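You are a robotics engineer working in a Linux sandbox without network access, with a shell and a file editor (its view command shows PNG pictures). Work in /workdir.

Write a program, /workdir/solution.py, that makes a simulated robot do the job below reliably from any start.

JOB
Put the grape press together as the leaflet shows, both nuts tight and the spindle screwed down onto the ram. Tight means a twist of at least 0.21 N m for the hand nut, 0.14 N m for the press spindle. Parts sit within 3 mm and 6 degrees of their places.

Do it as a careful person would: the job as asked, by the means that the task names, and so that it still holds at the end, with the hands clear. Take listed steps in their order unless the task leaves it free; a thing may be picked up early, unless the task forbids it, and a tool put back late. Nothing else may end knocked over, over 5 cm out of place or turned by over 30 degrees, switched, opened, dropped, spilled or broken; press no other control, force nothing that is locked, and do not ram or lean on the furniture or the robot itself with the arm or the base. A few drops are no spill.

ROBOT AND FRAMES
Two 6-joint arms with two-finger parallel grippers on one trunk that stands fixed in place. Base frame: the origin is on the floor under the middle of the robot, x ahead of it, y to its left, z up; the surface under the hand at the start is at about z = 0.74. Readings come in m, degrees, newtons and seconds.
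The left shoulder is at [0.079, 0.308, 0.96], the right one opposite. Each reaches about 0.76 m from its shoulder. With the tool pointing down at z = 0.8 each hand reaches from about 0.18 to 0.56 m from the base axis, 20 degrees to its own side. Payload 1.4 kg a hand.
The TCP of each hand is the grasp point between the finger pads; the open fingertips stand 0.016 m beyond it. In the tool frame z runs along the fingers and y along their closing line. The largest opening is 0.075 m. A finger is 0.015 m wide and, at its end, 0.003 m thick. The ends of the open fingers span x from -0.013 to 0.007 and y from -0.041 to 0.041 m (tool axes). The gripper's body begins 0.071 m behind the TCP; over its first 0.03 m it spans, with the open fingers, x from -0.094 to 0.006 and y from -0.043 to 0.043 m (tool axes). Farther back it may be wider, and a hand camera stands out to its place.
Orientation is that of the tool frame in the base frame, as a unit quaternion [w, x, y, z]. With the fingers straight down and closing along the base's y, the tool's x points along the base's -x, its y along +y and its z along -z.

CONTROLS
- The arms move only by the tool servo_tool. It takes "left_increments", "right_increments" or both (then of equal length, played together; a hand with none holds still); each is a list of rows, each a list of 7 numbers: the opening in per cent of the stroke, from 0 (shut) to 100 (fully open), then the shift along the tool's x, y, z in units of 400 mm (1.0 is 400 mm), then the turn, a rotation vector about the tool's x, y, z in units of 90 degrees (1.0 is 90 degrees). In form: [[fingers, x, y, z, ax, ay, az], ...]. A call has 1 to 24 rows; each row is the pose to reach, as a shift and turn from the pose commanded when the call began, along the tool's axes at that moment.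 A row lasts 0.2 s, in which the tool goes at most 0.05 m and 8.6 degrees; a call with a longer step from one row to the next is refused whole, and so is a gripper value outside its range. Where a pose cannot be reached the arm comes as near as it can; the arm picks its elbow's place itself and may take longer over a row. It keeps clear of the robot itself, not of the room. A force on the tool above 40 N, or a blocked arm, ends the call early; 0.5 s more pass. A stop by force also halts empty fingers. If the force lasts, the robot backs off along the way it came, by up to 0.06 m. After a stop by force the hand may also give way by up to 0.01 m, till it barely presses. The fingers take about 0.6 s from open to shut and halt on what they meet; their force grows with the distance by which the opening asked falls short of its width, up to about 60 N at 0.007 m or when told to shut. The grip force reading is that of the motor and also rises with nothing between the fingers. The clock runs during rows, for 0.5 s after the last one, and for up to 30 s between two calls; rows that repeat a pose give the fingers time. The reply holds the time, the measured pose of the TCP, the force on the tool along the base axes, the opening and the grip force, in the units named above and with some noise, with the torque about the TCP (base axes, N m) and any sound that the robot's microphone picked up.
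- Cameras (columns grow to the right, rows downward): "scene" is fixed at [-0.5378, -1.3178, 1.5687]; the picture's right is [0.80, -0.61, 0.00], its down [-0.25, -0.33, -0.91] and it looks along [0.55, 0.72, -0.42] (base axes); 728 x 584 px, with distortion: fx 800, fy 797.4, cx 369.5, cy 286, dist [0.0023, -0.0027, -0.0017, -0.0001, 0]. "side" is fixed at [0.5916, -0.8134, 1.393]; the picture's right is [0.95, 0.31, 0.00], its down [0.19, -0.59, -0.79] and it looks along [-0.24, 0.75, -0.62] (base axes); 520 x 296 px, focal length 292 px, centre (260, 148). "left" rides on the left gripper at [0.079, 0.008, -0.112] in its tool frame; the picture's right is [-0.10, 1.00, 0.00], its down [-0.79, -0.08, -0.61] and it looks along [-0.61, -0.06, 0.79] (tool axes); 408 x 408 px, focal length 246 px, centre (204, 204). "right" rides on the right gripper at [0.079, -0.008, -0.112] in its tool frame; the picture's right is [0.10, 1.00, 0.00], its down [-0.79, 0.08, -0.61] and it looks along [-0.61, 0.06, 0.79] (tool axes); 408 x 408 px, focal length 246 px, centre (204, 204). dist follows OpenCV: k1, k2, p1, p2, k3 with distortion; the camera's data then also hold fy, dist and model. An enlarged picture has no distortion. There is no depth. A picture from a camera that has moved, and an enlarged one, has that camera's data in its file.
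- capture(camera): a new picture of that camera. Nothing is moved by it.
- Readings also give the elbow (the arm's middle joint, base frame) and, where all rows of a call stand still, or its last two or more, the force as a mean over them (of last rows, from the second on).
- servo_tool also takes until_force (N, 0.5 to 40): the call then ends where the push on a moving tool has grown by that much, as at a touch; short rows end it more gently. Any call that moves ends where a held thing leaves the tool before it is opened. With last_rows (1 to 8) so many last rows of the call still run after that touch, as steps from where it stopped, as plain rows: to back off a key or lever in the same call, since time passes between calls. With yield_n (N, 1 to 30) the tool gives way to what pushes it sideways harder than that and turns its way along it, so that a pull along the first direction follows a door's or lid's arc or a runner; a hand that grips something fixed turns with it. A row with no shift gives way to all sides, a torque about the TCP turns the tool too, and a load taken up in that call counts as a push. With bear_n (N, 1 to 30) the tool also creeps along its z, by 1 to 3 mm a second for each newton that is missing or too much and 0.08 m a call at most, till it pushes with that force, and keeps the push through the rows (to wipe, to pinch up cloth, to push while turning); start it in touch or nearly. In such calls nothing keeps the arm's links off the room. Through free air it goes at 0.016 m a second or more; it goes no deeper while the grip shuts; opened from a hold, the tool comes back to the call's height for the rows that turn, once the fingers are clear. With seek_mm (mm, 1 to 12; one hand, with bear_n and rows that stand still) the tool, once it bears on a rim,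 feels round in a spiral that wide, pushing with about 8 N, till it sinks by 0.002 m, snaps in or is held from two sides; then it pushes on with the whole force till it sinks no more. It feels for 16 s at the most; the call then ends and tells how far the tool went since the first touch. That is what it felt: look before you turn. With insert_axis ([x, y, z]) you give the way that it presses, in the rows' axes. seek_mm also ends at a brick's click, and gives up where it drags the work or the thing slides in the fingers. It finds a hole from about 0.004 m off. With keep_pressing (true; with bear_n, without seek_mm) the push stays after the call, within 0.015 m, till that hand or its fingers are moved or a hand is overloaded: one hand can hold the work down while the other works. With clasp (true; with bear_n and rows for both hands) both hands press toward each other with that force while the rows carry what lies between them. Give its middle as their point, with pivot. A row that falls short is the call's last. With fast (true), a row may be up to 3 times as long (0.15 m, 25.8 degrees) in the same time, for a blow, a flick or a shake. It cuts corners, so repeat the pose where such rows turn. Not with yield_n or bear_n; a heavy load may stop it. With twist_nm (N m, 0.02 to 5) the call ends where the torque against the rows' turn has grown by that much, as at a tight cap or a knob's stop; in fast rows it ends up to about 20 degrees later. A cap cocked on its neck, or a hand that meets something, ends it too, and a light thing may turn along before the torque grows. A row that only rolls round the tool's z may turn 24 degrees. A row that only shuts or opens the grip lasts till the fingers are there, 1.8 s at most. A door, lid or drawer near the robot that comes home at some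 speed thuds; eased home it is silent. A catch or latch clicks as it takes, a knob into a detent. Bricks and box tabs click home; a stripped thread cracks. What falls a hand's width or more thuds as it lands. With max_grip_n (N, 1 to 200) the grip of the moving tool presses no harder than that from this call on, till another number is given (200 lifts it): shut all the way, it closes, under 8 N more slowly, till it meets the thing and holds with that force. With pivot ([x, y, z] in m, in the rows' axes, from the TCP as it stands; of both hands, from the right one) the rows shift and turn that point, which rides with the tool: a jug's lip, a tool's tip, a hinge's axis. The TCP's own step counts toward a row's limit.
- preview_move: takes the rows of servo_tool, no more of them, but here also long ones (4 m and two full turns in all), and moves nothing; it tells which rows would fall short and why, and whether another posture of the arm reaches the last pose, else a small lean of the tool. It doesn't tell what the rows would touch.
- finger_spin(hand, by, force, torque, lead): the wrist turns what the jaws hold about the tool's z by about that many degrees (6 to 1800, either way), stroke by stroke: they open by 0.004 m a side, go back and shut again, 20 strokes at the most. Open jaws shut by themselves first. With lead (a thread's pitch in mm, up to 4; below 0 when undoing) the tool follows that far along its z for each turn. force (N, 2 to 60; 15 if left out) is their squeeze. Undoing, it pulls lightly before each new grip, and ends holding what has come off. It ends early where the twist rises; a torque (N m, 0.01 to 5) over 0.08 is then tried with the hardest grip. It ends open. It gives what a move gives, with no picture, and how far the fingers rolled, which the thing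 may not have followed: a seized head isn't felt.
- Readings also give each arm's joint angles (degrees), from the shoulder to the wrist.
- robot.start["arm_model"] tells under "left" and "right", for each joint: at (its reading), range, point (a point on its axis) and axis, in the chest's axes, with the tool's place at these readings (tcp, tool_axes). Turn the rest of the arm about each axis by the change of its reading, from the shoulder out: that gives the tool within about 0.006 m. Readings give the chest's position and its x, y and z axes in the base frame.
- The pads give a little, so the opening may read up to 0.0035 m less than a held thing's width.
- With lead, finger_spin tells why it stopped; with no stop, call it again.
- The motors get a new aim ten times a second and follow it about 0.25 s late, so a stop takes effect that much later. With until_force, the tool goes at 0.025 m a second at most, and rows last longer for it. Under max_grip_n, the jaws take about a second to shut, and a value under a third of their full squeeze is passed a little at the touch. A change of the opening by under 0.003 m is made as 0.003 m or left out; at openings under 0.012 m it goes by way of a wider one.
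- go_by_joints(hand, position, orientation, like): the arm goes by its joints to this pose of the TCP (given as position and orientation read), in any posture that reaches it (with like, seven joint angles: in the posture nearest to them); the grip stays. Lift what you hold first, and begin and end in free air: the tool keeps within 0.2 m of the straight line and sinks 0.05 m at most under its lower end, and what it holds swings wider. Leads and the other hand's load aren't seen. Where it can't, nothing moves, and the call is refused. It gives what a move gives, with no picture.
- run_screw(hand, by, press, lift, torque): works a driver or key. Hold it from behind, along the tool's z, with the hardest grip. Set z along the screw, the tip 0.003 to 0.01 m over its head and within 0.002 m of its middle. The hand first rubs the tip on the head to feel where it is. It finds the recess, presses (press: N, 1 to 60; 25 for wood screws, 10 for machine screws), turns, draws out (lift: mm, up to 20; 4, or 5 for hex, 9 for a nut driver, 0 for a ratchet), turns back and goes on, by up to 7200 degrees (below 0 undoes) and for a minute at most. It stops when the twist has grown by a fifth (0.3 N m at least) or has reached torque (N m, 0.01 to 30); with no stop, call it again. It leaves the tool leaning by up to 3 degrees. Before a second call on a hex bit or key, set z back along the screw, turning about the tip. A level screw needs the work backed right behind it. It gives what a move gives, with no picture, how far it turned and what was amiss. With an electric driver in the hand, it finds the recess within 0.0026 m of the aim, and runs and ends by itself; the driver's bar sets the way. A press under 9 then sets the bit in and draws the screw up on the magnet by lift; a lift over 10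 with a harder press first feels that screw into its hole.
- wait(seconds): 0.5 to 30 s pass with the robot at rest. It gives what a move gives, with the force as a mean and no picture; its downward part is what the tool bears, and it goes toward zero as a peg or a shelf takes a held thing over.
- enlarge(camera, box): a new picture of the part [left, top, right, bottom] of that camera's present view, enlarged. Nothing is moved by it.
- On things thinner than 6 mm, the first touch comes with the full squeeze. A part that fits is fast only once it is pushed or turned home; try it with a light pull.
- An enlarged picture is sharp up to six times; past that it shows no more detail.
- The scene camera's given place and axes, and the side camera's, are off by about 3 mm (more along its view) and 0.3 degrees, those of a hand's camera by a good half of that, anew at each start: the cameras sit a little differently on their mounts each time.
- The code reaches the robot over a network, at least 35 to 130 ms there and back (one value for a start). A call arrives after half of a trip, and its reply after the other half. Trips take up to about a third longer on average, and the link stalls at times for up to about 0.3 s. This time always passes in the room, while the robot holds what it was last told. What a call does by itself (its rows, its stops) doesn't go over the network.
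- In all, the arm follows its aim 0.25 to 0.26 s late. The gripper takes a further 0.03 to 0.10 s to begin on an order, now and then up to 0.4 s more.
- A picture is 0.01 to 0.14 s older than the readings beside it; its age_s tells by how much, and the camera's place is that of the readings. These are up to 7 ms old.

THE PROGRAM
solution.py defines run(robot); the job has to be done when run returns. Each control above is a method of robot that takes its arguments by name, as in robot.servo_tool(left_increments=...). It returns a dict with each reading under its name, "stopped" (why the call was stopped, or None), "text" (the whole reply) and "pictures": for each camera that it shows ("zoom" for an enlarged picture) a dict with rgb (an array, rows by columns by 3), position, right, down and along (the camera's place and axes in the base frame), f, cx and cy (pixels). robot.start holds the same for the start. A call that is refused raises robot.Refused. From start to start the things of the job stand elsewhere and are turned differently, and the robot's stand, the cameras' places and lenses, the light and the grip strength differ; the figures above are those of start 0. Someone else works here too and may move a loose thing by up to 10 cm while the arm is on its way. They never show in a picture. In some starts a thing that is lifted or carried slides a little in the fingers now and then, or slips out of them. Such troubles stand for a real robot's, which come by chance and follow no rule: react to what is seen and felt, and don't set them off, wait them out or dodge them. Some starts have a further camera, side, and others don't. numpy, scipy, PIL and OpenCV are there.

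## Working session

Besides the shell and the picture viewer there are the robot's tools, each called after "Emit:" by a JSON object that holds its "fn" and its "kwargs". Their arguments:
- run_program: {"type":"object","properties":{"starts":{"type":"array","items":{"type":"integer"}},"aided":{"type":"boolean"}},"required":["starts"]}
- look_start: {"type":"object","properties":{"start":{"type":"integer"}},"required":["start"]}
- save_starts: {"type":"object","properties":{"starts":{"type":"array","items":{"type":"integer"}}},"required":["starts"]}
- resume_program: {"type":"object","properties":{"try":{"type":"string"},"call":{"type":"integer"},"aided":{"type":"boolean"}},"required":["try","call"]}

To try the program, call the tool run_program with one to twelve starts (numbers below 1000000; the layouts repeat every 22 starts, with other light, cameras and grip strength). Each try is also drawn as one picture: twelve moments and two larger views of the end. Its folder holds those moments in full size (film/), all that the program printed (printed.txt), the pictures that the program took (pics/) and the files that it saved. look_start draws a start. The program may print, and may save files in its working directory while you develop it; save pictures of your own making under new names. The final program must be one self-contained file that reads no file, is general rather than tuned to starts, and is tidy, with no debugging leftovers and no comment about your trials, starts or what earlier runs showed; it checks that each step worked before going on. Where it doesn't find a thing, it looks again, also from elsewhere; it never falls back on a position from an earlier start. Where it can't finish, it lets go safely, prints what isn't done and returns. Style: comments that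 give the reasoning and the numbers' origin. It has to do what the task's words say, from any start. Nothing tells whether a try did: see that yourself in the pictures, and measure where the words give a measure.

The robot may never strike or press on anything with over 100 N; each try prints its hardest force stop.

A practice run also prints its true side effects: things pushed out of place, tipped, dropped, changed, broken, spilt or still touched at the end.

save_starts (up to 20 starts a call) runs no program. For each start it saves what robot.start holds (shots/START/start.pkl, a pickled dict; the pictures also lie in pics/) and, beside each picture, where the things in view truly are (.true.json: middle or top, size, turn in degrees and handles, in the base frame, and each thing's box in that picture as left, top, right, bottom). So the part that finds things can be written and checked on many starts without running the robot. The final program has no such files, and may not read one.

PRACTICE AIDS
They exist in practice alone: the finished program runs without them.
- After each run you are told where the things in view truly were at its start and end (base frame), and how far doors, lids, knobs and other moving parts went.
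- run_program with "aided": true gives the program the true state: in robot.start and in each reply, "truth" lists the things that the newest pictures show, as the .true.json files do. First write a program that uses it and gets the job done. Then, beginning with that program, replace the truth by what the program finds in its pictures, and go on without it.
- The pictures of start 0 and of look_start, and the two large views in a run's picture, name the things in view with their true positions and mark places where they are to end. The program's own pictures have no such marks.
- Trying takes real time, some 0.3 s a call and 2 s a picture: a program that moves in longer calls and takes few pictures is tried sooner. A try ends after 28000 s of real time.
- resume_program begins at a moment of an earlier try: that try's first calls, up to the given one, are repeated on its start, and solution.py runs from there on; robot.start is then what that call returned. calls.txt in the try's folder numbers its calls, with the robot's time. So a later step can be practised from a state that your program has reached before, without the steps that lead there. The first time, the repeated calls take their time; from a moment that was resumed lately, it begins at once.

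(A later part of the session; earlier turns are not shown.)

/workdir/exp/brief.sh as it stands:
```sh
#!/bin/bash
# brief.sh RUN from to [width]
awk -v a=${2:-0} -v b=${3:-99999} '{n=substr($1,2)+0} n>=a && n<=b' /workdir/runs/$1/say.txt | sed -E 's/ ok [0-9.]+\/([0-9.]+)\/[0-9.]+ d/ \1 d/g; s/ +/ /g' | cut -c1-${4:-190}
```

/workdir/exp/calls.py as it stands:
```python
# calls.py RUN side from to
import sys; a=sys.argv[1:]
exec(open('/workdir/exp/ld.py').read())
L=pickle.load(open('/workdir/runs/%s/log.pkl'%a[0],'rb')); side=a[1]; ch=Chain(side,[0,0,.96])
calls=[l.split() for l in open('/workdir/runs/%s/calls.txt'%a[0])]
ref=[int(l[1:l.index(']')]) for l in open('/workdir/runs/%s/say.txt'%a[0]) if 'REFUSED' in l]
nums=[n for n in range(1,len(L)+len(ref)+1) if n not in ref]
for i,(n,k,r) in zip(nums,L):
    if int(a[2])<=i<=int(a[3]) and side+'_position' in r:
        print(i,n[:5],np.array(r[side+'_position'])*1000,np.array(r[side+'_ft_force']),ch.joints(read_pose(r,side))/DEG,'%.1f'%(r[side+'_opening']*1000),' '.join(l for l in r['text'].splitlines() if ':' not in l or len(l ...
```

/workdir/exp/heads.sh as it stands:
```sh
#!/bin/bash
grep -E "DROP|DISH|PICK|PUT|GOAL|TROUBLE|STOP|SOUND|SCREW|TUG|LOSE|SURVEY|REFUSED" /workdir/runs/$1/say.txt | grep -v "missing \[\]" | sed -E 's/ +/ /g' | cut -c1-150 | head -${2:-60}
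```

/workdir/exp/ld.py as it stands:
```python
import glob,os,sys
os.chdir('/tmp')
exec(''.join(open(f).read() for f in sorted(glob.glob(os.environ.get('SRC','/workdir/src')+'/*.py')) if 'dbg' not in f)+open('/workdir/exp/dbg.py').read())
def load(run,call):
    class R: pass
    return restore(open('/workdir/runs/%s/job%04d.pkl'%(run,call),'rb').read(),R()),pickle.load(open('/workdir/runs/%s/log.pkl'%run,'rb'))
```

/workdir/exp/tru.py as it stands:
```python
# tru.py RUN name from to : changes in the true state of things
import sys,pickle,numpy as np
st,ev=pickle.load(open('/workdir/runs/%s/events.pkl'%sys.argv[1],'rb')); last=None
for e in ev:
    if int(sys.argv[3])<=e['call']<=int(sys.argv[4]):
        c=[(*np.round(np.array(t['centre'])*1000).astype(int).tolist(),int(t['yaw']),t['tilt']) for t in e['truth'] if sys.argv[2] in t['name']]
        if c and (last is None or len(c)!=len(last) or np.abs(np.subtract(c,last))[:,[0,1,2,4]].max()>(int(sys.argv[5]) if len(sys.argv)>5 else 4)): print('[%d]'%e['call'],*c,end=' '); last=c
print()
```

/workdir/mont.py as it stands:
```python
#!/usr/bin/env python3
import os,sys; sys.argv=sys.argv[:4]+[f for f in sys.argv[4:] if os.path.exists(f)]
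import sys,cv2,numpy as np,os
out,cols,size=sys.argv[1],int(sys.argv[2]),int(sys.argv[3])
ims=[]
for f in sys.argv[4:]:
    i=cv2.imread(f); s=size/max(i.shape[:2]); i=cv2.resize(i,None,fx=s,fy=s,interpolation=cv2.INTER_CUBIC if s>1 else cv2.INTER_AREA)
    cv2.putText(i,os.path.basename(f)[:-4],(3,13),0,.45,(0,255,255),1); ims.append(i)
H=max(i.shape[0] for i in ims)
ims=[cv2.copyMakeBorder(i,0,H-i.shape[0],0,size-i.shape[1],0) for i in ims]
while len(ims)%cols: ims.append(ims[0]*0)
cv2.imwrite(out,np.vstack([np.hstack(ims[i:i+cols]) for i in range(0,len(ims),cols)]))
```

Emit:
{"fn": "run_program", "kwargs": {"starts": [26,44,45,46,49,52,54,55,61,62,63,59], "aided": true}}

```text
start 26: the program ran to its end; ended at 1212 s after 491 calls; force stops 0; side effects: bp staple0 is still touched; picture: runs/038_start26/film.png
truly, at the start (base frame, m): press pan middle [0.357, 0.02, 0.825], turned -108.0 degrees; strainer dish middle [0.324, 0.305, 0.748], turned -84.0 degrees; basket half middle [0.539, 0.243, 0.782], turned 87.0 degrees; basket half middle [0.59, 0.38, 0.782], turned 93.0 degrees; brass staple middle [0.526, 0.157, 0.759], turned 179.0 degrees; spacer tube middle [0.31, 0.445, 0.812], turned -78.0 degrees; brass staple middle [0.52, -0.02, 0.759], turned -126.0 degrees; spacer tube middle [0.378, 0.46, 0.812], turned -78.0 degrees; press ram middle [0.414, -0.222, 0.79], turned -75.0 degrees; crossbar middle [0.415, -0.429, 0.751], turned 101.0 degrees; hand nut middle [0.63, -0.288, 0.749], turned 136.0 degrees; hand nut middle [0.284, -0.296, 0.749], turned -114.0 degrees; press spindle middle [0.64, 0.043, 0.757], turned 91.0 degrees; spacer holder middle [0.344, 0.452, 0.765], turned -78.0 degrees; press parts holder middle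 [0.545, -0.22, 0.76], turned -90.0 degrees
truly, at the end (base frame, m): press pan middle [0.357, 0.02, 0.825], turned -108.0 degrees; strainer dish middle [0.37, 0.016, 0.761], turned -55.0 degrees; basket half middle [0.38, 0.048, 0.795], turned 72.0 degrees; basket half middle [0.36, -0.014, 0.795], turned -108.0 degrees; brass staple middle [0.546, -0.147, 0.821], turned 90.0 degrees; spacer tube middle [0.31, 0.445, 0.812], turned -78.0 degrees; brass staple middle [0.441, -0.007, 0.828], turned -107.0 degrees; spacer tube middle [0.378, 0.46, 0.812], turned -78.0 degrees; press ram middle [0.414, -0.222, 0.79], turned -75.0 degrees; crossbar middle [0.415, -0.429, 0.751], turned 101.0 degrees; hand nut middle [0.63, -0.288, 0.749], turned 136.0 degrees; hand nut middle [0.284, -0.296, 0.749], turned -114.0 degrees; press spindle middle [0.673, 0.056, 0.757], turned 26.0 degrees; press parts holder middle [0.545, -0.22, 0.76], turned -90.0 degrees; press leaflet middle [0.808, 0.019, 0.873], turned -93.0 degrees
DROP 136 basket half
T138 dropped
DROP 159 basket half
T161 dropped
T176 something has been moved
                                                        ^^^^^^^^^^^^^^^^^^^^^^^^^^^^^^^^^^^
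KeyboardInterrupt: time cap

326 MB calls 492 real 3401 cpu 1371 sim 1212

start 44: the program ran to its end; ended at 1948 s after 1136 calls; force stops 0; side effects: none; picture: runs/038_start44/film.png
truly, at the start (base frame, m): press pan middle [0.465, 0.045, 0.825], turned -95.0 degrees; strainer dish middle [0.306, 0.262, 0.748], turned 113.0 degrees; basket half middle [0.606, 0.268, 0.782], turned 91.0 degrees; basket half middle [0.525, 0.382, 0.782], turned -82.0 degrees; brass staple middle [0.595, -0.315, 0.759], turned 69.0 degrees; spacer tube middle [0.31, 0.405, 0.812], turned -91.0 degrees; brass staple middle [0.5, -0.406, 0.759], turned -59.0 degrees; spacer tube middle [0.38, 0.404, 0.812], turned -91.0 degrees; press ram middle [0.425, -0.258, 0.79], turned -30.0 degrees; crossbar middle [0.26, -0.173, 0.751], turned 88.0 degrees; hand nut middle [0.432, -0.363, 0.749], turned -130.0 degrees; hand nut middle [0.32, -0.278, 0.749], turned -118.0 degrees; press spindle middle [0.426, -0.438, 0.757], turned 75.0 degrees; spacer holder middle [0.345, 0.405, 0.765], turned -91.0 degrees; press parts holder middle [0.545, -0.22, 0.76], turned -90.0 degrees
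truly, at the end (base frame, m): press pan middle [0.465, 0.045, 0.825], turned -95.0 degrees; strainer dish middle [0.479, 0.043, 0.761], turned -43.0 degrees; basket half middle [0.48, 0.076, 0.795], turned 86.0 degrees; basket half middle [0.476, 0.013, 0.795], turned -95.0 degrees; brass staple middle [0.404, 0.05, 0.828], turned 89.0 degrees; spacer tube middle [0.471, -0.056, 0.809], turned -140.0 degrees; brass staple middle [0.555, 0.038, 0.828], turned -91.0 degrees; spacer tube middle [0.487, 0.142, 0.809], turned -126.0 degrees; press ram middle [0.48, 0.044, 0.806], turned -3.0 degrees; crossbar middle [0.478, 0.045, 0.877], turned 85.0 degrees; hand nut middle [0.471, -0.056, 0.897], turned -119.0 degrees; hand nut middle [0.487, 0.143, 0.897], turned -106.0 degrees; press spindle middle [0.478, 0.045, 0.897], turned 15.0 degrees; spacer holder middle [0.345, 0.405, 0.765], turned -91.0 degrees
T109 the basket half isn't seen where it should be
T531 the left arm was stopped: stopped in row 9 (left hand): the held thing left the tool; the commanded pose is now the measured one
The press is put together, with the nuts and the spindle tight.
297 MB calls 1136 real 3074 cpu 404 sim 1948

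start 45: the program ran to its end; ended at 1867 s after 1054 calls; force stops 0; side effects: none; picture: runs/038_start45/film.png
truly, at the start (base frame, m): press pan middle [0.413, 0.193, 0.825], turned -80.0 degrees; strainer dish middle [0.3, 0.422, 0.748], turned -88.0 degrees; basket half middle [0.475, 0.407, 0.782], turned 89.0 degrees; basket half middle [0.525, 0.531, 0.782], turned -124.0 degrees; brass staple middle [0.418, -0.121, 0.759], turned 179.0 degrees; spacer tube middle [0.286, 0.615, 0.812], turned -112.0 degrees; brass staple middle [0.232, -0.048, 0.759], turned -56.0 degrees; spacer tube middle [0.351, 0.589, 0.812], turned -112.0 degrees; press ram middle [0.363, -0.043, 0.79], turned 86.0 degrees; crossbar middle [0.418, -0.293, 0.751], turned 107.0 degrees; hand nut middle [0.62, -0.066, 0.749], turned 60.0 degrees; hand nut middle [0.655, 0.079, 0.749], turned -88.0 degrees; press spindle middle [0.559, -0.228, 0.757], turned 77.0 degrees; spacer holder middle [0.319, 0.602, 0.765], turned -112.0 degrees; press parts holder middle [0.545, -0.07, 0.76], turned -90.0 degrees
truly, at the end (base frame, m): press pan middle [0.413, 0.193, 0.825], turned -80.0 degrees; strainer dish middle [0.426, 0.195, 0.761], turned 10.0 degrees; basket half middle [0.42, 0.228, 0.795], turned 100.0 degrees; basket half middle [0.431, 0.164, 0.795], turned -80.0 degrees; brass staple middle [0.35, 0.183, 0.828], turned -83.0 degrees; spacer tube middle [0.444, 0.097, 0.809], turned -148.0 degrees; brass staple middle [0.501, 0.21, 0.828], turned 99.0 degrees; spacer tube middle [0.409, 0.293, 0.809], turned -148.0 degrees; press ram middle [0.426, 0.194, 0.806], turned 66.0 degrees; crossbar middle [0.425, 0.196, 0.877], turned 100.0 degrees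; hand nut middle [0.444, 0.097, 0.897], turned 103.0 degrees; hand nut middle [0.409, 0.294, 0.897], turned -66.0 degrees; press spindle middle [0.425, 0.196, 0.897], turned 115.0 degrees; spacer holder middle [0.319, 0.602, 0.765], turned -112.0 degrees
T877 the spindle isn't seen where it should be
The press is put together, with the nuts and the spindle tight.
296 MB calls 1054 real 2553 cpu 303 sim 1867

start 46: the program ran to its end; ended at 2211 s after 1341 calls; force stops 0; side effects: none; picture: runs/038_start46/film.png
truly, at the start (base frame, m): press pan middle [0.551, 0.171, 0.825], turned 174.0 degrees; strainer dish middle [0.402, 0.399, 0.748], turned 86.0 degrees; basket half middle [0.608, 0.452, 0.782], turned -78.0 degrees; basket half middle [0.661, 0.584, 0.782], turned 94.0 degrees; brass staple middle [0.702, -0.055, 0.759], turned -62.0 degrees; spacer tube middle [0.372, 0.582, 0.812], turned -111.0 degrees; brass staple middle [0.596, -0.228, 0.746], turned 170.0 degrees; spacer tube middle [0.437, 0.557, 0.812], turned -111.0 degrees; press ram middle [0.444, -0.02, 0.79], turned -171.0 degrees; crossbar middle [0.327, 0.0, 0.751], turned -100.0 degrees; hand nut middle [0.673, -0.044, 0.749], turned 150.0 degrees; hand nut middle [0.371, -0.207, 0.749], turned 53.0 degrees; press spindle middle [0.451, -0.245, 0.757], turned -140.0 degrees; spacer holder middle [0.404, 0.569, 0.765], turned -111.0 degrees; press parts holder middle [0.576, -0.089, 0.76], turned -82.0 degrees
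truly, at the end (base frame, m): press pan middle [0.551, 0.171, 0.825], turned 174.0 degrees; strainer dish middle [0.55, 0.157, 0.761], turned 159.0 degrees; basket half middle [0.517, 0.159, 0.795], turned 175.0 degrees; basket half middle [0.582, 0.155, 0.795], turned -5.0 degrees; brass staple middle [0.544, 0.082, 0.828], turned 0.0 degrees; spacer tube middle [0.65, 0.148, 0.809], turned -177.0 degrees; brass staple middle [0.557, 0.233, 0.828], turned 179.0 degrees; spacer tube middle [0.45, 0.167, 0.809], turned -163.0 degrees; press ram middle [0.548, 0.157, 0.806], turned -146.0 degrees; crossbar middle [0.549, 0.157, 0.877], turned -6.0 degrees; hand nut middle [0.45, 0.167, 0.897], turned 163.0 degrees; hand nut middle [0.65, 0.147, 0.897], turned 76.0 degrees; press spindle middle [0.549, 0.157, 0.897], turned -166.0 degrees; spacer holder middle [0.404, 0.569, 0.765], turned -111.0 degrees
T473 something holds the right arm up
T725 something has been moved
The press is put together, with the nuts and the spindle tight.
267 MB calls 1341 real 3048 cpu 343 sim 2211

start 49: the program ran to its end; ended at 2158 s after 1438 calls; force stops 0; side effects: none; picture: runs/038_start49/film.png
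truly, at the start (base frame, m): press pan middle [0.566, 0.147, 0.825], turned -91.0 degrees; strainer dish middle [0.498, 0.401, 0.748], turned -25.0 degrees; basket half middle [0.737, 0.273, 0.782], turned -1.0 degrees; basket half middle [0.618, 0.572, 0.782], turned -96.0 degrees; brass staple middle [0.402, -0.298, 0.759], turned 42.0 degrees; spacer tube middle [0.37, 0.558, 0.812], turned -89.0 degrees; brass staple middle [0.57, -0.302, 0.759], turned -80.0 degrees; spacer tube middle [0.44, 0.559, 0.812], turned -89.0 degrees; press ram middle [0.494, -0.094, 0.79], turned -48.0 degrees; crossbar middle [0.371, -0.046, 0.751], turned 89.0 degrees; hand nut middle [0.528, -0.203, 0.749], turned 28.0 degrees; hand nut middle [0.667, -0.299, 0.749], turned -72.0 degrees; press spindle middle [0.516, -0.399, 0.757], turned 33.0 degrees; spacer holder middle [0.405, 0.559, 0.765], turned -89.0 degrees
truly, at the end (base frame, m): press pan middle [0.541, 0.161, 0.825], turned -79.0 degrees; strainer dish middle [0.554, 0.165, 0.761], turned -107.0 degrees; basket half middle [0.55, 0.197, 0.795], turned 101.0 degrees; basket half middle [0.561, 0.133, 0.795], turned -80.0 degrees; brass staple middle [0.63, 0.179, 0.828], turned 97.0 degrees; spacer tube middle [0.573, 0.066, 0.809], turned -154.0 degrees; brass staple middle [0.48, 0.152, 0.828], turned -83.0 degrees; spacer tube middle [0.537, 0.263, 0.809], turned -116.0 degrees; press ram middle [0.554, 0.165, 0.806], turned -22.0 degrees; crossbar middle [0.555, 0.164, 0.877], turned 100.0 degrees; hand nut middle [0.537, 0.262, 0.897], turned 34.0 degrees; hand nut middle [0.574, 0.066, 0.897], turned -63.0 degrees; press spindle middle [0.555, 0.164, 0.897], turned -34.0 degrees; spacer holder middle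 [0.405, 0.559, 0.765], turned -89.0 degrees
T1264 the spindle isn't seen where it should be
The press is put together, with the nuts and the spindle tight.
266 MB calls 1438 real 2973 cpu 322 sim 2158

start 52: the program ran to its end; ended at 1910 s after 1201 calls; force stops 0; side effects: none; picture: runs/038_start52/film.png
truly, at the start (base frame, m): press pan middle [0.462, 0.179, 0.825], turned -90.0 degrees; strainer dish middle [0.262, 0.336, 0.748], turned -80.0 degrees; basket half middle [0.504, 0.391, 0.782], turned -99.0 degrees; basket half middle [0.339, 0.651, 0.782], turned 84.0 degrees; brass staple middle [0.455, 0.013, 0.759], turned -66.0 degrees; spacer tube middle [0.313, 0.501, 0.812], turned -77.0 degrees; brass staple middle [0.463, -0.317, 0.759], turned 85.0 degrees; spacer tube middle [0.381, 0.516, 0.812], turned -77.0 degrees; press ram middle [0.273, 0.106, 0.79], turned 124.0 degrees; crossbar middle [0.258, -0.185, 0.751], turned -92.0 degrees; hand nut middle [0.2, -0.065, 0.749], turned -13.0 degrees; hand nut middle [0.458, -0.357, 0.749], turned 92.0 degrees; press spindle middle [0.379, -0.057, 0.757], turned 33.0 degrees; press parts holder middle [0.495, -0.12, 0.76], turned -90.0 degrees; spacer holder middle [0.347, 0.509, 0.765], turned -77.0 degrees
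truly, at the end (base frame, m): press pan middle [0.462, 0.179, 0.825], turned -90.0 degrees; strainer dish middle [0.476, 0.181, 0.761], turned -31.0 degrees; basket half middle [0.475, 0.148, 0.795], turned -90.0 degrees; basket half middle [0.475, 0.212, 0.795], turned 90.0 degrees; brass staple middle [0.55, 0.179, 0.828], turned -92.0 degrees; spacer tube middle [0.476, 0.279, 0.809], turned -114.0 degrees; brass staple middle [0.4, 0.178, 0.828], turned 90.0 degrees; spacer tube middle [0.476, 0.08, 0.809], turned -112.0 degrees; press ram middle [0.476, 0.18, 0.806], turned 154.0 degrees; crossbar middle [0.475, 0.18, 0.877], turned -90.0 degrees; hand nut middle [0.476, 0.279, 0.897], turned -140.0 degrees; hand nut middle [0.476, 0.079, 0.897], turned 117.0 degrees; press spindle middle [0.475, 0.18, 0.897], turned 88.0 degrees; spacer holder middle [0.346, 0.51, 0.765], turned -78.0 degrees
T266 the right arm doesn't reach
The press is put together, with the nuts and the spindle tight.
301 MB calls 1201 real 2676 cpu 252 sim 1910

start 54: the program ran to its end; ended at 2015 s after 1176 calls; force stops 0; side effects: none; picture: runs/038_start54/film.png
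truly, at the start (base frame, m): press pan middle [0.394, 0.1, 0.825], turned 165.0 degrees; strainer dish middle [0.277, 0.342, 0.748], turned -86.0 degrees; basket half middle [0.492, 0.305, 0.782], turned 98.0 degrees; basket half middle [0.62, 0.46, 0.782], turned 93.0 degrees; brass staple middle [0.38, -0.283, 0.759], turned -160.0 degrees; spacer tube middle [0.28, 0.461, 0.812], turned -76.0 degrees; brass staple middle [0.589, -0.264, 0.759], turned 14.0 degrees; spacer tube middle [0.348, 0.478, 0.812], turned -76.0 degrees; press ram middle [0.332, -0.2, 0.79], turned 11.0 degrees; crossbar middle [0.222, -0.181, 0.751], turned 91.0 degrees; hand nut middle [0.379, -0.365, 0.749], turned -125.0 degrees; hand nut middle [0.214, -0.349, 0.749], turned 160.0 degrees; press spindle middle [0.434, -0.236, 0.757], turned -86.0 degrees; press parts holder middle [0.495, -0.17, 0.76], turned -90.0 degrees; press leaflet middle [0.72, -0.018, 0.873], turned -86.0 degrees; spacer holder middle [0.314, 0.469, 0.765], turned -76.0 degrees
truly, at the end (base frame, m): press pan middle [0.394, 0.1, 0.825], turned 165.0 degrees; strainer dish middle [0.39, 0.085, 0.761], turned -90.0 degrees; basket half middle [0.421, 0.077, 0.795], turned -15.0 degrees; basket half middle [0.359, 0.095, 0.795], turned 166.0 degrees; brass staple middle [0.408, 0.161, 0.828], turned -19.0 degrees; spacer tube middle [0.294, 0.112, 0.809], turned -139.0 degrees; brass staple middle [0.371, 0.012, 0.828], turned 162.0 degrees; spacer tube middle [0.487, 0.061, 0.809], turned -139.0 degrees; press ram middle [0.389, 0.088, 0.806], turned 23.0 degrees; crossbar middle [0.389, 0.088, 0.877], turned 165.0 degrees; hand nut middle [0.487, 0.061, 0.897], turned -120.0 degrees; hand nut middle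 [0.293, 0.112, 0.897], turned -81.0 degrees; press spindle middle [0.389, 0.088, 0.897], turned 83.0 degrees; spacer holder middle [0.314, 0.469, 0.765], turned -76.0 degrees
T184 the left arm was stopped: stopped in row 12 (left hand): the held thing left the tool; the commanded pose is now the measured one
T366 the right arm was stopped: stopped in row 6 (right hand): the held thing left the tool; the commanded pose is now the measured one
The press is put together, with the nuts and the spindle tight.
310 MB calls 1176 real 3052 cpu 399 sim 2015

start 55: the program ran to its end; ended at 1794 s after 897 calls; force stops 0; side effects: none; picture: runs/038_start55/film.png
truly, at the start (base frame, m): press pan middle [0.388, 0.111, 0.825], turned -79.0 degrees; strainer dish middle [0.285, 0.343, 0.748], turned 153.0 degrees; basket half middle [0.514, 0.311, 0.782], turned 81.0 degrees; basket half middle [0.462, 0.549, 0.782], turned -156.0 degrees; brass staple middle [0.509, -0.352, 0.759], turned 6.0 degrees; spacer tube middle [0.276, 0.491, 0.812], turned -86.0 degrees; brass staple middle [0.553, -0.13, 0.759], turned -43.0 degrees; spacer tube middle [0.346, 0.496, 0.812], turned -86.0 degrees; press ram middle [0.396, -0.133, 0.79], turned -10.0 degrees; crossbar middle [0.247, -0.228, 0.751], turned -66.0 degrees; hand nut middle [0.349, -0.229, 0.749], turned -10.0 degrees; hand nut middle [0.411, -0.23, 0.749], turned 93.0 degrees; press spindle middle [0.327, -0.41, 0.757], turned 38.0 degrees; press parts holder middle [0.495, -0.17, 0.76], turned -90.0 degrees; spacer holder middle [0.311, 0.494, 0.765], turned -86.0 degrees
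truly, at the end (base frame, m): press pan middle [0.388, 0.111, 0.825], turned -79.0 degrees; strainer dish middle [0.402, 0.114, 0.761], turned -141.0 degrees; basket half middle [0.394, 0.145, 0.795], turned 101.0 degrees; basket half middle [0.408, 0.082, 0.795], turned -79.0 degrees; brass staple middle [0.476, 0.129, 0.828], turned 105.0 degrees; spacer tube middle [0.421, 0.015, 0.809], turned -120.0 degrees; brass staple middle [0.326, 0.1, 0.828], turned 106.0 degrees; spacer tube middle [0.383, 0.213, 0.809], turned -134.0 degrees; press ram middle [0.401, 0.112, 0.806], turned 16.0 degrees; crossbar middle [0.401, 0.114, 0.877], turned -79.0 degrees; hand nut middle [0.421, 0.016, 0.897], turned 18.0 degrees; hand nut middle [0.411, -0.23, 0.749], turned 93.0 degrees; press spindle middle [0.327, -0.41, 0.757], turned 38.0 degrees; press parts holder middle [0.495, -0.17, 0.76], turned -90.0 degrees; press leaflet middle [0.737, 0.178, 0.873], turned -94.0 degrees
T118 the basket half isn't seen where it should be
T319 the fingers didn't shut on the staple as they should
                                                        ^^^^^^^^^^^^^^^^^^^^^^^^^^^^^^^^^^^
KeyboardInterrupt: time cap

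313 MB calls 898 real 3401 cpu 947 sim 1794

start 61: the program ran to its end; ended at 2271 s after 1521 calls; force stops 0; side effects: none; picture: runs/038_start61/film.png
truly, at the start (base frame, m): press pan middle [0.37, 0.149, 0.825], turned -86.0 degrees; strainer dish middle [0.276, 0.421, 0.748], turned 107.0 degrees; basket half middle [0.478, 0.369, 0.782], turned 98.0 degrees; basket half middle [0.46, 0.462, 0.782], turned 90.0 degrees; brass staple middle [0.589, -0.033, 0.759], turned 44.0 degrees; spacer tube middle [0.365, 0.572, 0.812], turned -106.0 degrees; brass staple middle [0.2, -0.109, 0.759], turned 93.0 degrees; spacer tube middle [0.432, 0.552, 0.812], turned -106.0 degrees; press ram middle [0.346, -0.114, 0.79], turned -86.0 degrees; crossbar middle [0.366, -0.334, 0.751], turned 85.0 degrees; hand nut middle [0.453, -0.313, 0.749], turned 160.0 degrees; hand nut middle [0.71, -0.149, 0.749], turned 69.0 degrees; press spindle middle [0.254, -0.09, 0.757], turned 46.0 degrees; press parts holder middle [0.495, -0.12, 0.76], turned -90.0 degrees; spacer holder middle [0.398, 0.562, 0.765], turned -106.0 degrees; press leaflet middle [0.734, 0.175, 0.873], turned -91.0 degrees
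truly, at the end (base frame, m): press pan middle [0.37, 0.149, 0.825], turned -86.0 degrees; strainer dish middle [0.384, 0.15, 0.761], turned -165.0 degrees; basket half middle [0.381, 0.182, 0.795], turned 93.0 degrees; basket half middle [0.387, 0.118, 0.795], turned -86.0 degrees; brass staple middle [0.461, 0.154, 0.828], turned 98.0 degrees; spacer tube middle [0.378, 0.25, 0.809], turned -152.0 degrees; brass staple middle [0.307, 0.145, 0.828], turned 98.0 degrees; spacer tube middle [0.39, 0.05, 0.809], turned -137.0 degrees; press ram middle [0.385, 0.15, 0.806], turned -40.0 degrees; crossbar middle [0.385, 0.15, 0.877], turned -86.0 degrees; hand nut middle [0.391, 0.05, 0.897], turned 161.0 degrees; hand nut middle [0.377, 0.25, 0.897], turned 71.0 degrees; press spindle middle [0.385, 0.15, 0.897], turned 33.0 degrees; spacer holder middle [0.398, 0.562, 0.765], turned -106.0 degrees
T704 the crossbar doesn't go down into its place
T810 the crossbar doesn't go down into its place
The press is put together, with the nuts and the spindle tight.
294 MB calls 1521 real 3172 cpu 331 sim 2271

start 62: the program ran to its end; ended at 2016 s after 1186 calls; force stops 0; side effects: none; picture: runs/038_start62/film.png
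truly, at the start (base frame, m): press pan middle [0.412, 0.06, 0.825], turned -160.0 degrees; strainer dish middle [0.277, 0.296, 0.748], turned -177.0 degrees; basket half middle [0.476, 0.255, 0.782], turned 91.0 degrees; basket half middle [0.464, 0.363, 0.782], turned 97.0 degrees; brass staple middle [0.586, -0.324, 0.759], turned 147.0 degrees; spacer tube middle [0.381, 0.492, 0.812], turned -96.0 degrees; brass staple middle [0.221, -0.168, 0.759], turned 143.0 degrees; spacer tube middle [0.451, 0.484, 0.812], turned -96.0 degrees; press ram middle [0.363, -0.169, 0.79], turned 163.0 degrees; crossbar middle [0.236, -0.379, 0.751], turned -94.0 degrees; hand nut middle [0.358, -0.273, 0.749], turned 60.0 degrees; hand nut middle [0.338, -0.359, 0.749], turned 63.0 degrees; press spindle middle [0.419, -0.478, 0.757], turned 31.0 degrees; spacer holder middle [0.416, 0.488, 0.765], turned -96.0 degrees; press parts holder middle [0.495, -0.22, 0.76], turned -90.0 degrees
truly, at the end (base frame, m): press pan middle [0.412, 0.061, 0.825], turned -160.0 degrees; strainer dish middle [0.417, 0.048, 0.761], turned -156.0 degrees; basket half middle [0.386, 0.038, 0.795], turned -161.0 degrees; basket half middle [0.447, 0.061, 0.795], turned 19.0 degrees; brass staple middle [0.391, 0.122, 0.828], turned -156.0 degrees; spacer tube middle [0.512, 0.081, 0.809], turned -151.0 degrees; brass staple middle [0.442, -0.023, 0.828], turned 23.0 degrees; spacer tube middle [0.323, 0.014, 0.809], turned -153.0 degrees; press ram middle [0.418, 0.046, 0.806], turned -180.0 degrees; crossbar middle [0.416, 0.048, 0.877], turned -161.0 degrees; hand nut middle [0.511, 0.081, 0.897], turned 15.0 degrees; hand nut middle [0.323, 0.014, 0.897], turned 52.0 degrees; press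 spindle middle [0.416, 0.048, 0.897], turned 49.0 degrees; spacer holder middle [0.416, 0.488, 0.765], turned -96.0 degrees
T309 the right arm was stopped: stopped in row 6 (right hand): the held thing left the tool; the commanded pose is now the measured one
T1044 the right arm was stopped: stopped in row 6 (right hand): the held thing left the tool; the commanded pose is now the measured one
The press is put together, with the nuts and the spindle tight.
294 MB calls 1186 real 2761 cpu 280 sim 2016

start 63: the program ran to its end; ended at 2206 s after 1360 calls; force stops 0; side effects: none; picture: runs/038_start63/film.png
truly, at the start (base frame, m): press pan middle [0.478, -0.02, 0.825], turned -92.0 degrees; strainer dish middle [0.315, 0.231, 0.748], turned -119.0 degrees; basket half middle [0.51, 0.187, 0.782], turned 88.0 degrees; basket half middle [0.66, 0.342, 0.782], turned 171.0 degrees; brass staple middle [0.565, -0.416, 0.759], turned 0.0 degrees; spacer tube middle [0.334, 0.416, 0.812], turned -105.0 degrees; brass staple middle [0.313, -0.124, 0.759], turned 139.0 degrees; spacer tube middle [0.401, 0.397, 0.812], turned -105.0 degrees; press ram middle [0.323, -0.234, 0.79], turned -146.0 degrees; crossbar middle [0.339, -0.457, 0.751], turned -77.0 degrees; hand nut middle [0.458, -0.39, 0.749], turned -150.0 degrees; hand nut middle [0.55, -0.462, 0.749], turned -58.0 degrees; press spindle middle [0.502, -0.304, 0.756], turned -2.0 degrees; spacer holder middle [0.367, 0.407, 0.765], turned -105.0 degrees; press parts holder middle [0.547, -0.289, 0.76], turned -89.0 degrees
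truly, at the end (base frame, m): press pan middle [0.478, -0.02, 0.825], turned -92.0 degrees; strainer dish middle [0.492, -0.02, 0.761], turned 132.0 degrees; basket half middle [0.492, 0.013, 0.795], turned 88.0 degrees; basket half middle [0.49, -0.053, 0.795], turned -91.0 degrees; brass staple middle [0.565, -0.022, 0.828], turned 88.0 degrees; spacer tube middle [0.489, -0.12, 0.809], turned 178.0 degrees; brass staple middle [0.414, -0.018, 0.828], turned 88.0 degrees; spacer tube middle [0.494, 0.079, 0.809], turned -136.0 degrees; press ram middle [0.49, -0.022, 0.806], turned -134.0 degrees; crossbar middle [0.492, -0.021, 0.877], turned 89.0 degrees; hand nut middle [0.489, -0.12, 0.897], turned -137.0 degrees; hand nut middle [0.495, 0.08, 0.897], turned -76.0 degrees; press spindle middle [0.492, -0.021, 0.897], turned -117.0 degrees; spacer holder middle [0.367, 0.407, 0.765], turned -105.0 degrees
T362 something holds the right arm up
T394 the right arm doesn't reach
T1171 the right arm doesn't reach
T1172 the right arm doesn't reach
T1172 the right arm finds no clear way
T1189 the spindle isn't seen where it should be
The press is put together, with the nuts and the spindle tight.
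303 MB calls 1360 real 3119 cpu 431 sim 2206

start 59: the program ran to its end; ended at 1996 s after 1145 calls; force stops 0; side effects: none; picture: runs/038_start59/film.png
truly, at the start (base frame, m): press pan middle [0.257, 0.35, 0.825], turned -140.0 degrees; strainer dish middle [0.092, 0.502, 0.748], turned 132.0 degrees; basket half middle [0.26, 0.639, 0.782], turned -77.0 degrees; basket half middle [0.171, 0.814, 0.782], turned 0.0 degrees; brass staple middle [0.494, 0.108, 0.759], turned -39.0 degrees; spacer tube middle [-0.079, 0.566, 0.812], turned -21.0 degrees; brass staple middle [0.559, 0.114, 0.759], turned -87.0 degrees; spacer tube middle [-0.053, 0.631, 0.812], turned -21.0 degrees; press ram middle [0.445, 0.217, 0.79], turned 138.0 degrees; crossbar middle [0.364, 0.107, 0.751], turned -69.0 degrees; hand nut middle [0.574, 0.05, 0.749], turned -38.0 degrees; hand nut middle [0.552, 0.422, 0.749], turned -125.0 degrees; press spindle middle [0.404, 0.527, 0.757], turned 96.0 degrees; press parts holder middle [0.541, 0.301, 0.76], turned -45.0 degrees
truly, at the end (base frame, m): press pan middle [0.281, 0.356, 0.825], turned -146.0 degrees; strainer dish middle [0.289, 0.344, 0.761], turned -147.0 degrees; basket half middle [0.316, 0.361, 0.795], turned 34.0 degrees; basket half middle [0.261, 0.327, 0.795], turned -146.0 degrees; brass staple middle [0.331, 0.282, 0.828], turned 28.0 degrees; spacer tube middle [0.372, 0.398, 0.809], turned -169.0 degrees; brass staple middle [0.246, 0.407, 0.828], turned 27.0 degrees; spacer tube middle [0.204, 0.289, 0.809], turned 120.0 degrees; press ram middle [0.289, 0.344, 0.806], turned -174.0 degrees; crossbar middle [0.289, 0.343, 0.877], turned 33.0 degrees; hand nut middle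 [0.205, 0.289, 0.897], turned -31.0 degrees; hand nut middle [0.372, 0.399, 0.897], turned -153.0 degrees; press spindle middle [0.289, 0.343, 0.897], turned 18.0 degrees; spacer holder middle [-0.066, 0.598, 0.765], turned -21.0 degrees
T93 the left arm was stopped: stopped in row 1 (left hand): the arm was blocked; the commanded pose is now the measured one
The press is put together, with the nuts and the spindle tight.
282 MB calls 1145 real 2876 cpu 342 sim 1996
```

```bash
cd /workdir; exp/heads.sh 038_start26 200 | awk '{n=substr($1,2)+0} n>=270' | grep -v "GOAL" | cut -c1-120; echo; exp/heads.sh 038_start55 200 | grep -v "GOAL" | awk '{n=substr($1,2)+0} n>=100 && n<=520' | cut -c1-120; tail -25 runs/038_start55/printed.txt | grep -E "File|line" | tail -8 | cut -c1-150
```

```text
[273] PICK left basket half at [495.6 139.4 771.3] cost 4.4 t=809
[289] PUT left basket half None [451.3 178.2 806.3] t=878
[307] PICK left basket half at [427.7 217.4 769.4] cost 2.1 t=914
[325] PUT left basket half pan [369.2 20.4 752.8] t=967
[369] DISH False 0.7 0.5 0.5
[369] PICK left staple at [520.5 -14. 758.3] cost 0.2 t=1028
[382] PUT left staple pan [442.7 -1.5 808.8] t=1054
[414] PICK left staple at [538.8 202.5 744.9] cost 0.9 t=1085
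[432] PUT left staple None [500. 161.4 746. ] t=1112
[448] PICK left staple at [503.6 180.7 745.4] cost 0.8 t=1134
[459] PUT left staple None [500. 161.4 746. ] t=1152
[475] PICK left staple at [502.8 181. 745.9] cost 0.6 t=1172
[486] PUT left staple parts holder [ 547.6 -145. 757.5] t=1190

[113] PICK left basket half at [467.9 544. 782.3] cost 0.4 t=277
[117] LOSE basket half [467.6 544.1 782.3]
[118] TROUBLE the basket half isn't seen where it should be
[119] SURVEY missing ['basket half']
[123] PICK left basket half at [464.5 469.3 781.9] cost 0.4 t=295
[140] PUT left basket half pan [401.5 108.8 752.5] t=346
[176] PICK left basket half at [517. 306.2 781.9] cost 0.9 t=384
[193] PUT left basket half pan [401.1 109.2 752.6] t=406
[230] DISH False 0.8 1.0 1.5
[232] PICK right staple at [ 501.9 -358.9 758.6] cost 0.4 t=456
[250] PUT right staple pan [476.5 123.4 808.6] t=474
[301] PICK right staple at [ 547.6 -140. 758.5] cost 0.2 t=521
[319] LOSE staple [ 547.9 -140.1 758.5]
[319] TROUBLE the fingers didn't shut on the staple as they should
[321] SURVEY missing ['staple']
[355] PICK right staple at [ 546.3 -157.3 745.6] cost 5.5 t=805
[375] PUT right staple None [ 439.3 -293.9 746. ] t=829
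[393] PICK right staple at [ 431.8 -310.6 745.6] cost 0.7 t=878
[413] PUT right staple None [ 290. -188.6 746. ] t=944
[439] PICK left staple at [ 288.3 -171.3 744.9] cost 1.6 t=1054
[452] PUT left staple None [255. 145. 740.] t=1074
[478] PICK left staple at [255.6 146.6 760.1] cost 0.0 t=1128
[494] PUT left staple pan [325.9 97. 808.5] t=1159
```

```bash
cd /workdir && exp/brief.sh 038_start55 301 376 170 | grep -v travel | head -50; python3 exp/tru.py 038_start55 staple 0 380 | tail -3; python3 exp/calls.py 038_start55 right 308 320 | cut -c1-170
```

```text
[301] SURVEY missing []
[301] GOAL staple
[301] SURVEY missing []
[301] PICK right staple at [ 547.6 -140. 758.5] cost 0.2 t=521
[305] study stap 0.96 d0.2, z:stap 0.95 d0.1 tilt0
[306] settle (0.5 0.5 -1.4|0.1 0.2 0.1) 0 (0.5 0.5 -1.4|0.1 0.2 0.1)
[308] study stap 0.96 d0.1, z:stap 0.97 d0.0 tilt0
[308] settle (0.7 0.3 -1.9|0.2 0.3 0.1) 0 (0.7 0.3 -1.9|0.2 0.3 0.1)
[315] settle (0.6 2.6 -1.1|0.0 0.2 0.1) 6 (0.6 -0.3 1.6|-0.1 -0.2 0.2)
[319] LOSE staple [ 547.9 -140.1 758.5]
[319] TROUBLE the fingers didn't shut on the staple as they should
[321] SURVEY missing ['staple']
[321] GOAL staple
[324] fallen staple 49s (417, 2, 917, 46) (420, 18, 909, 23) (444, 65, 855, 45) true (477, 129, 828, 0) (550, -148, 746, 90)
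[325] confirm staple False 1.00/0.86/0.84 z 0.68/0.84 e0.57 [417. 3. 916.] tilt 47 [ -60. -125.5 87.5] 
[330] fallen staple 67s (401, 56, 835, 41) (415, 63, 839, 40) (387, -112, 801, 64) true (477, 129, 828, 0) (550, -148, 746, 90)
[335] fallen staple 38s (538, -173, 755, 32) (537, -172, 759, 36) (537, -170, 760, 36) true (477, 129, 828, 0) (550, -148, 746, 90)
[336] confirm staple False 0.56/0.76/0.82 z 0.64/0.84 e0.58 [ 533. -174. 757.] tilt 36 [-17.2 -26. 11.1] 
[341] fallen staple 83s (415, 66, 835, 20) (369, 59, 857, 15) (375, 56, 856, 43) true (477, 129, 828, 0) (550, -148, 746, 90)
[346] fallen staple 34s (391, -114, 780, 32) (376, -126, 815, 154) (414, 21, 911, 52) true (477, 129, 828, 0) (550, -148, 746, 90)
[347] confirm staple False 0.99/0.81/0.82 z 0.52/0.79 e0.45 [413. 23. 912.] tilt 52 [ -63.7 -106.2 83.5] 
[352] fallen staple 27s (545, -159, 756, 92) (545, -159, 756, 94) (530, -140, 761, 41) true (477, 129, 828, 0) (550, -148, 746, 90)
[353] confirm staple True 0.75/0.92/0.98 z 0.99/0.99 e0.98 [ 546. -157. 746.] tilt 90 [-3.7 -9.3 -0.5] 
[353] SURVEY missing []
[355] PICK right staple at [ 546.3 -157.3 745.6] cost 5.5 t=805
[359] study stap 0.95 d0.6, z:stap 0.95 d0.1 tilt90
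[361] settle (1.4 -0.0 5.5|-0.1 -0.4 0.1) 1 (0.6 -0.2 -2.2|-0.1 -0.3 -0.0)
[363] study stap 0.92 d0.1, z:stap 0.95 d0.2 tilt90
[363] settle (0.3 -0.3 -1.5|-0.1 -0.2 -0.0) 0 (0.3 -0.3 -1.5|-0.1 -0.2 -0.0)
[370] settle (0.1 -0.7 2.3|-0.1 0.2 -0.2) 6 (-0.3 -0.0 -0.1|-0.0 0.1 -0.1)
[375] study stap 0.99 d3.0, z:stap 1.00 d0.5 tilt89
[375] held (1.2 0.6 -0.2|0.5 -6.5 14.3) open 33.5 tilt 4
[375] PUT right staple None [ 439.3 -293.9 746. ] t=829
[4] (509, -352, 759, 6, 0) (553, -130, 759, -43, 0) [248] (506, -353, 782, 6, 1) (553, -130, 759, -43, 0) [254] (480, 126, 872, 104, 2) (553, -130, 759, -43, 0) [257] (476, 127, 855, 104, 2) (553, -130, 759, -43, 0) [298] (477, 129, 828, 105, 0) (553, -130, 759, -43, 0) [322] (477, 129, 828, 105, 0) (550, -148, 746, -63, 90) [373] (477, 129, 828, 105, 0) (544, -150, 804, -63, 89) [378] (477, 129, 828, 105, 0) (432, -305, 773, -30, 91) 
309 servo [ 547.9 -135.2  783.7] [-2.  -0.8  0.2] [ 17.4  55.2  68.5  37.2 -10.1 -23.8] 40.0 
310 go_by [ 548.8 -134.7  782.6] [-1.9 -0.4 -0.5] [ 17.4  55.6  68.   37.3 -10.2 -23.9] 40.0 
311 go_by [ 549.6 -133.6  782.8] [-1.9 -0.2  0.8] [ 17.5  55.9  67.5  37.5 -10.1 -23.5] 40.0 
312 go_by [ 547.2 -132.8  781.4] [-2.  -0.5  0.4] [ 17.6  55.9  67.6  37.7 -10.1 -23.5] 40.0 
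313 go_by [ 548.9 -131.4  785. ] [ 0.6 -0.8 -0.7] [ 17.7  55.8  67.1  38.  -10.1 -23.6] 40.0 
314 go_by [ 550.  -131.4  783.3] [ 2.3  0.4 -0.6] [ 17.7  55.8  67.5  37.3 -10.1 -23.7] 40.0 
315 go_by [ 547.8 -132.2  781. ] [1.1 0.8 0.6] [ 17.6  56.   67.5  37.6 -10.2 -23.4] 40.0 
316 servo [ 547.6 -132.1  780.7] [-0.8  0.  -0.4] [ 17.7  56.   67.6  37.5 -10.2 -23.4] 0.0 
317 go_by [ 546.7 -131.9  781.2] [-1.1 -0.4  0.1] [ 17.8  56.   67.5  37.9 -10.  -23.3] 0.0 
318 servo [ 547.1 -132.   781.6] [-1.5 -0.3 -0.4] [ 17.7  55.9  67.6  37.8 -10.  -23.4] 43.6 
319 servo [ 537.8 -139.   809.7] [ 1.9  1.  -0.2] [ 17.3  51.3  69.5  41.  -10.2 -24.1] 43.6 
320 go_by [ 537.3 -138.3  809. ] [ 0.7  0.4 -0.1] [ 17.4  51.4  69.5  41.1 -10.1 -24.1] 43.6 
```

```bash
cd /workdir && ls runs/038_start55/ov03{0,1,2}*.jpg | head -12 | tr '\n' ' '; python3 mont.py mine/m.png 4 400 $(ls runs/038_start55/ov03{0,1,2}*.jpg | sed -n 1,8p)
```

```text
runs/038_start55/ov0300.jpg runs/038_start55/ov0304.jpg runs/038_start55/ov0305.jpg runs/038_start55/ov0307.jpg runs/038_start55/ov0308.jpg runs/038_start55/ov0323.jpg runs/038_start55/ov0325.jpg runs/038_start55/ov0329.jpg ls: cannot access 'runs/038_start55/ov031*.jpg': No such file or directory
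ls: cannot access 'runs/038_start55/ov031*.jpg': No such file or directory
```

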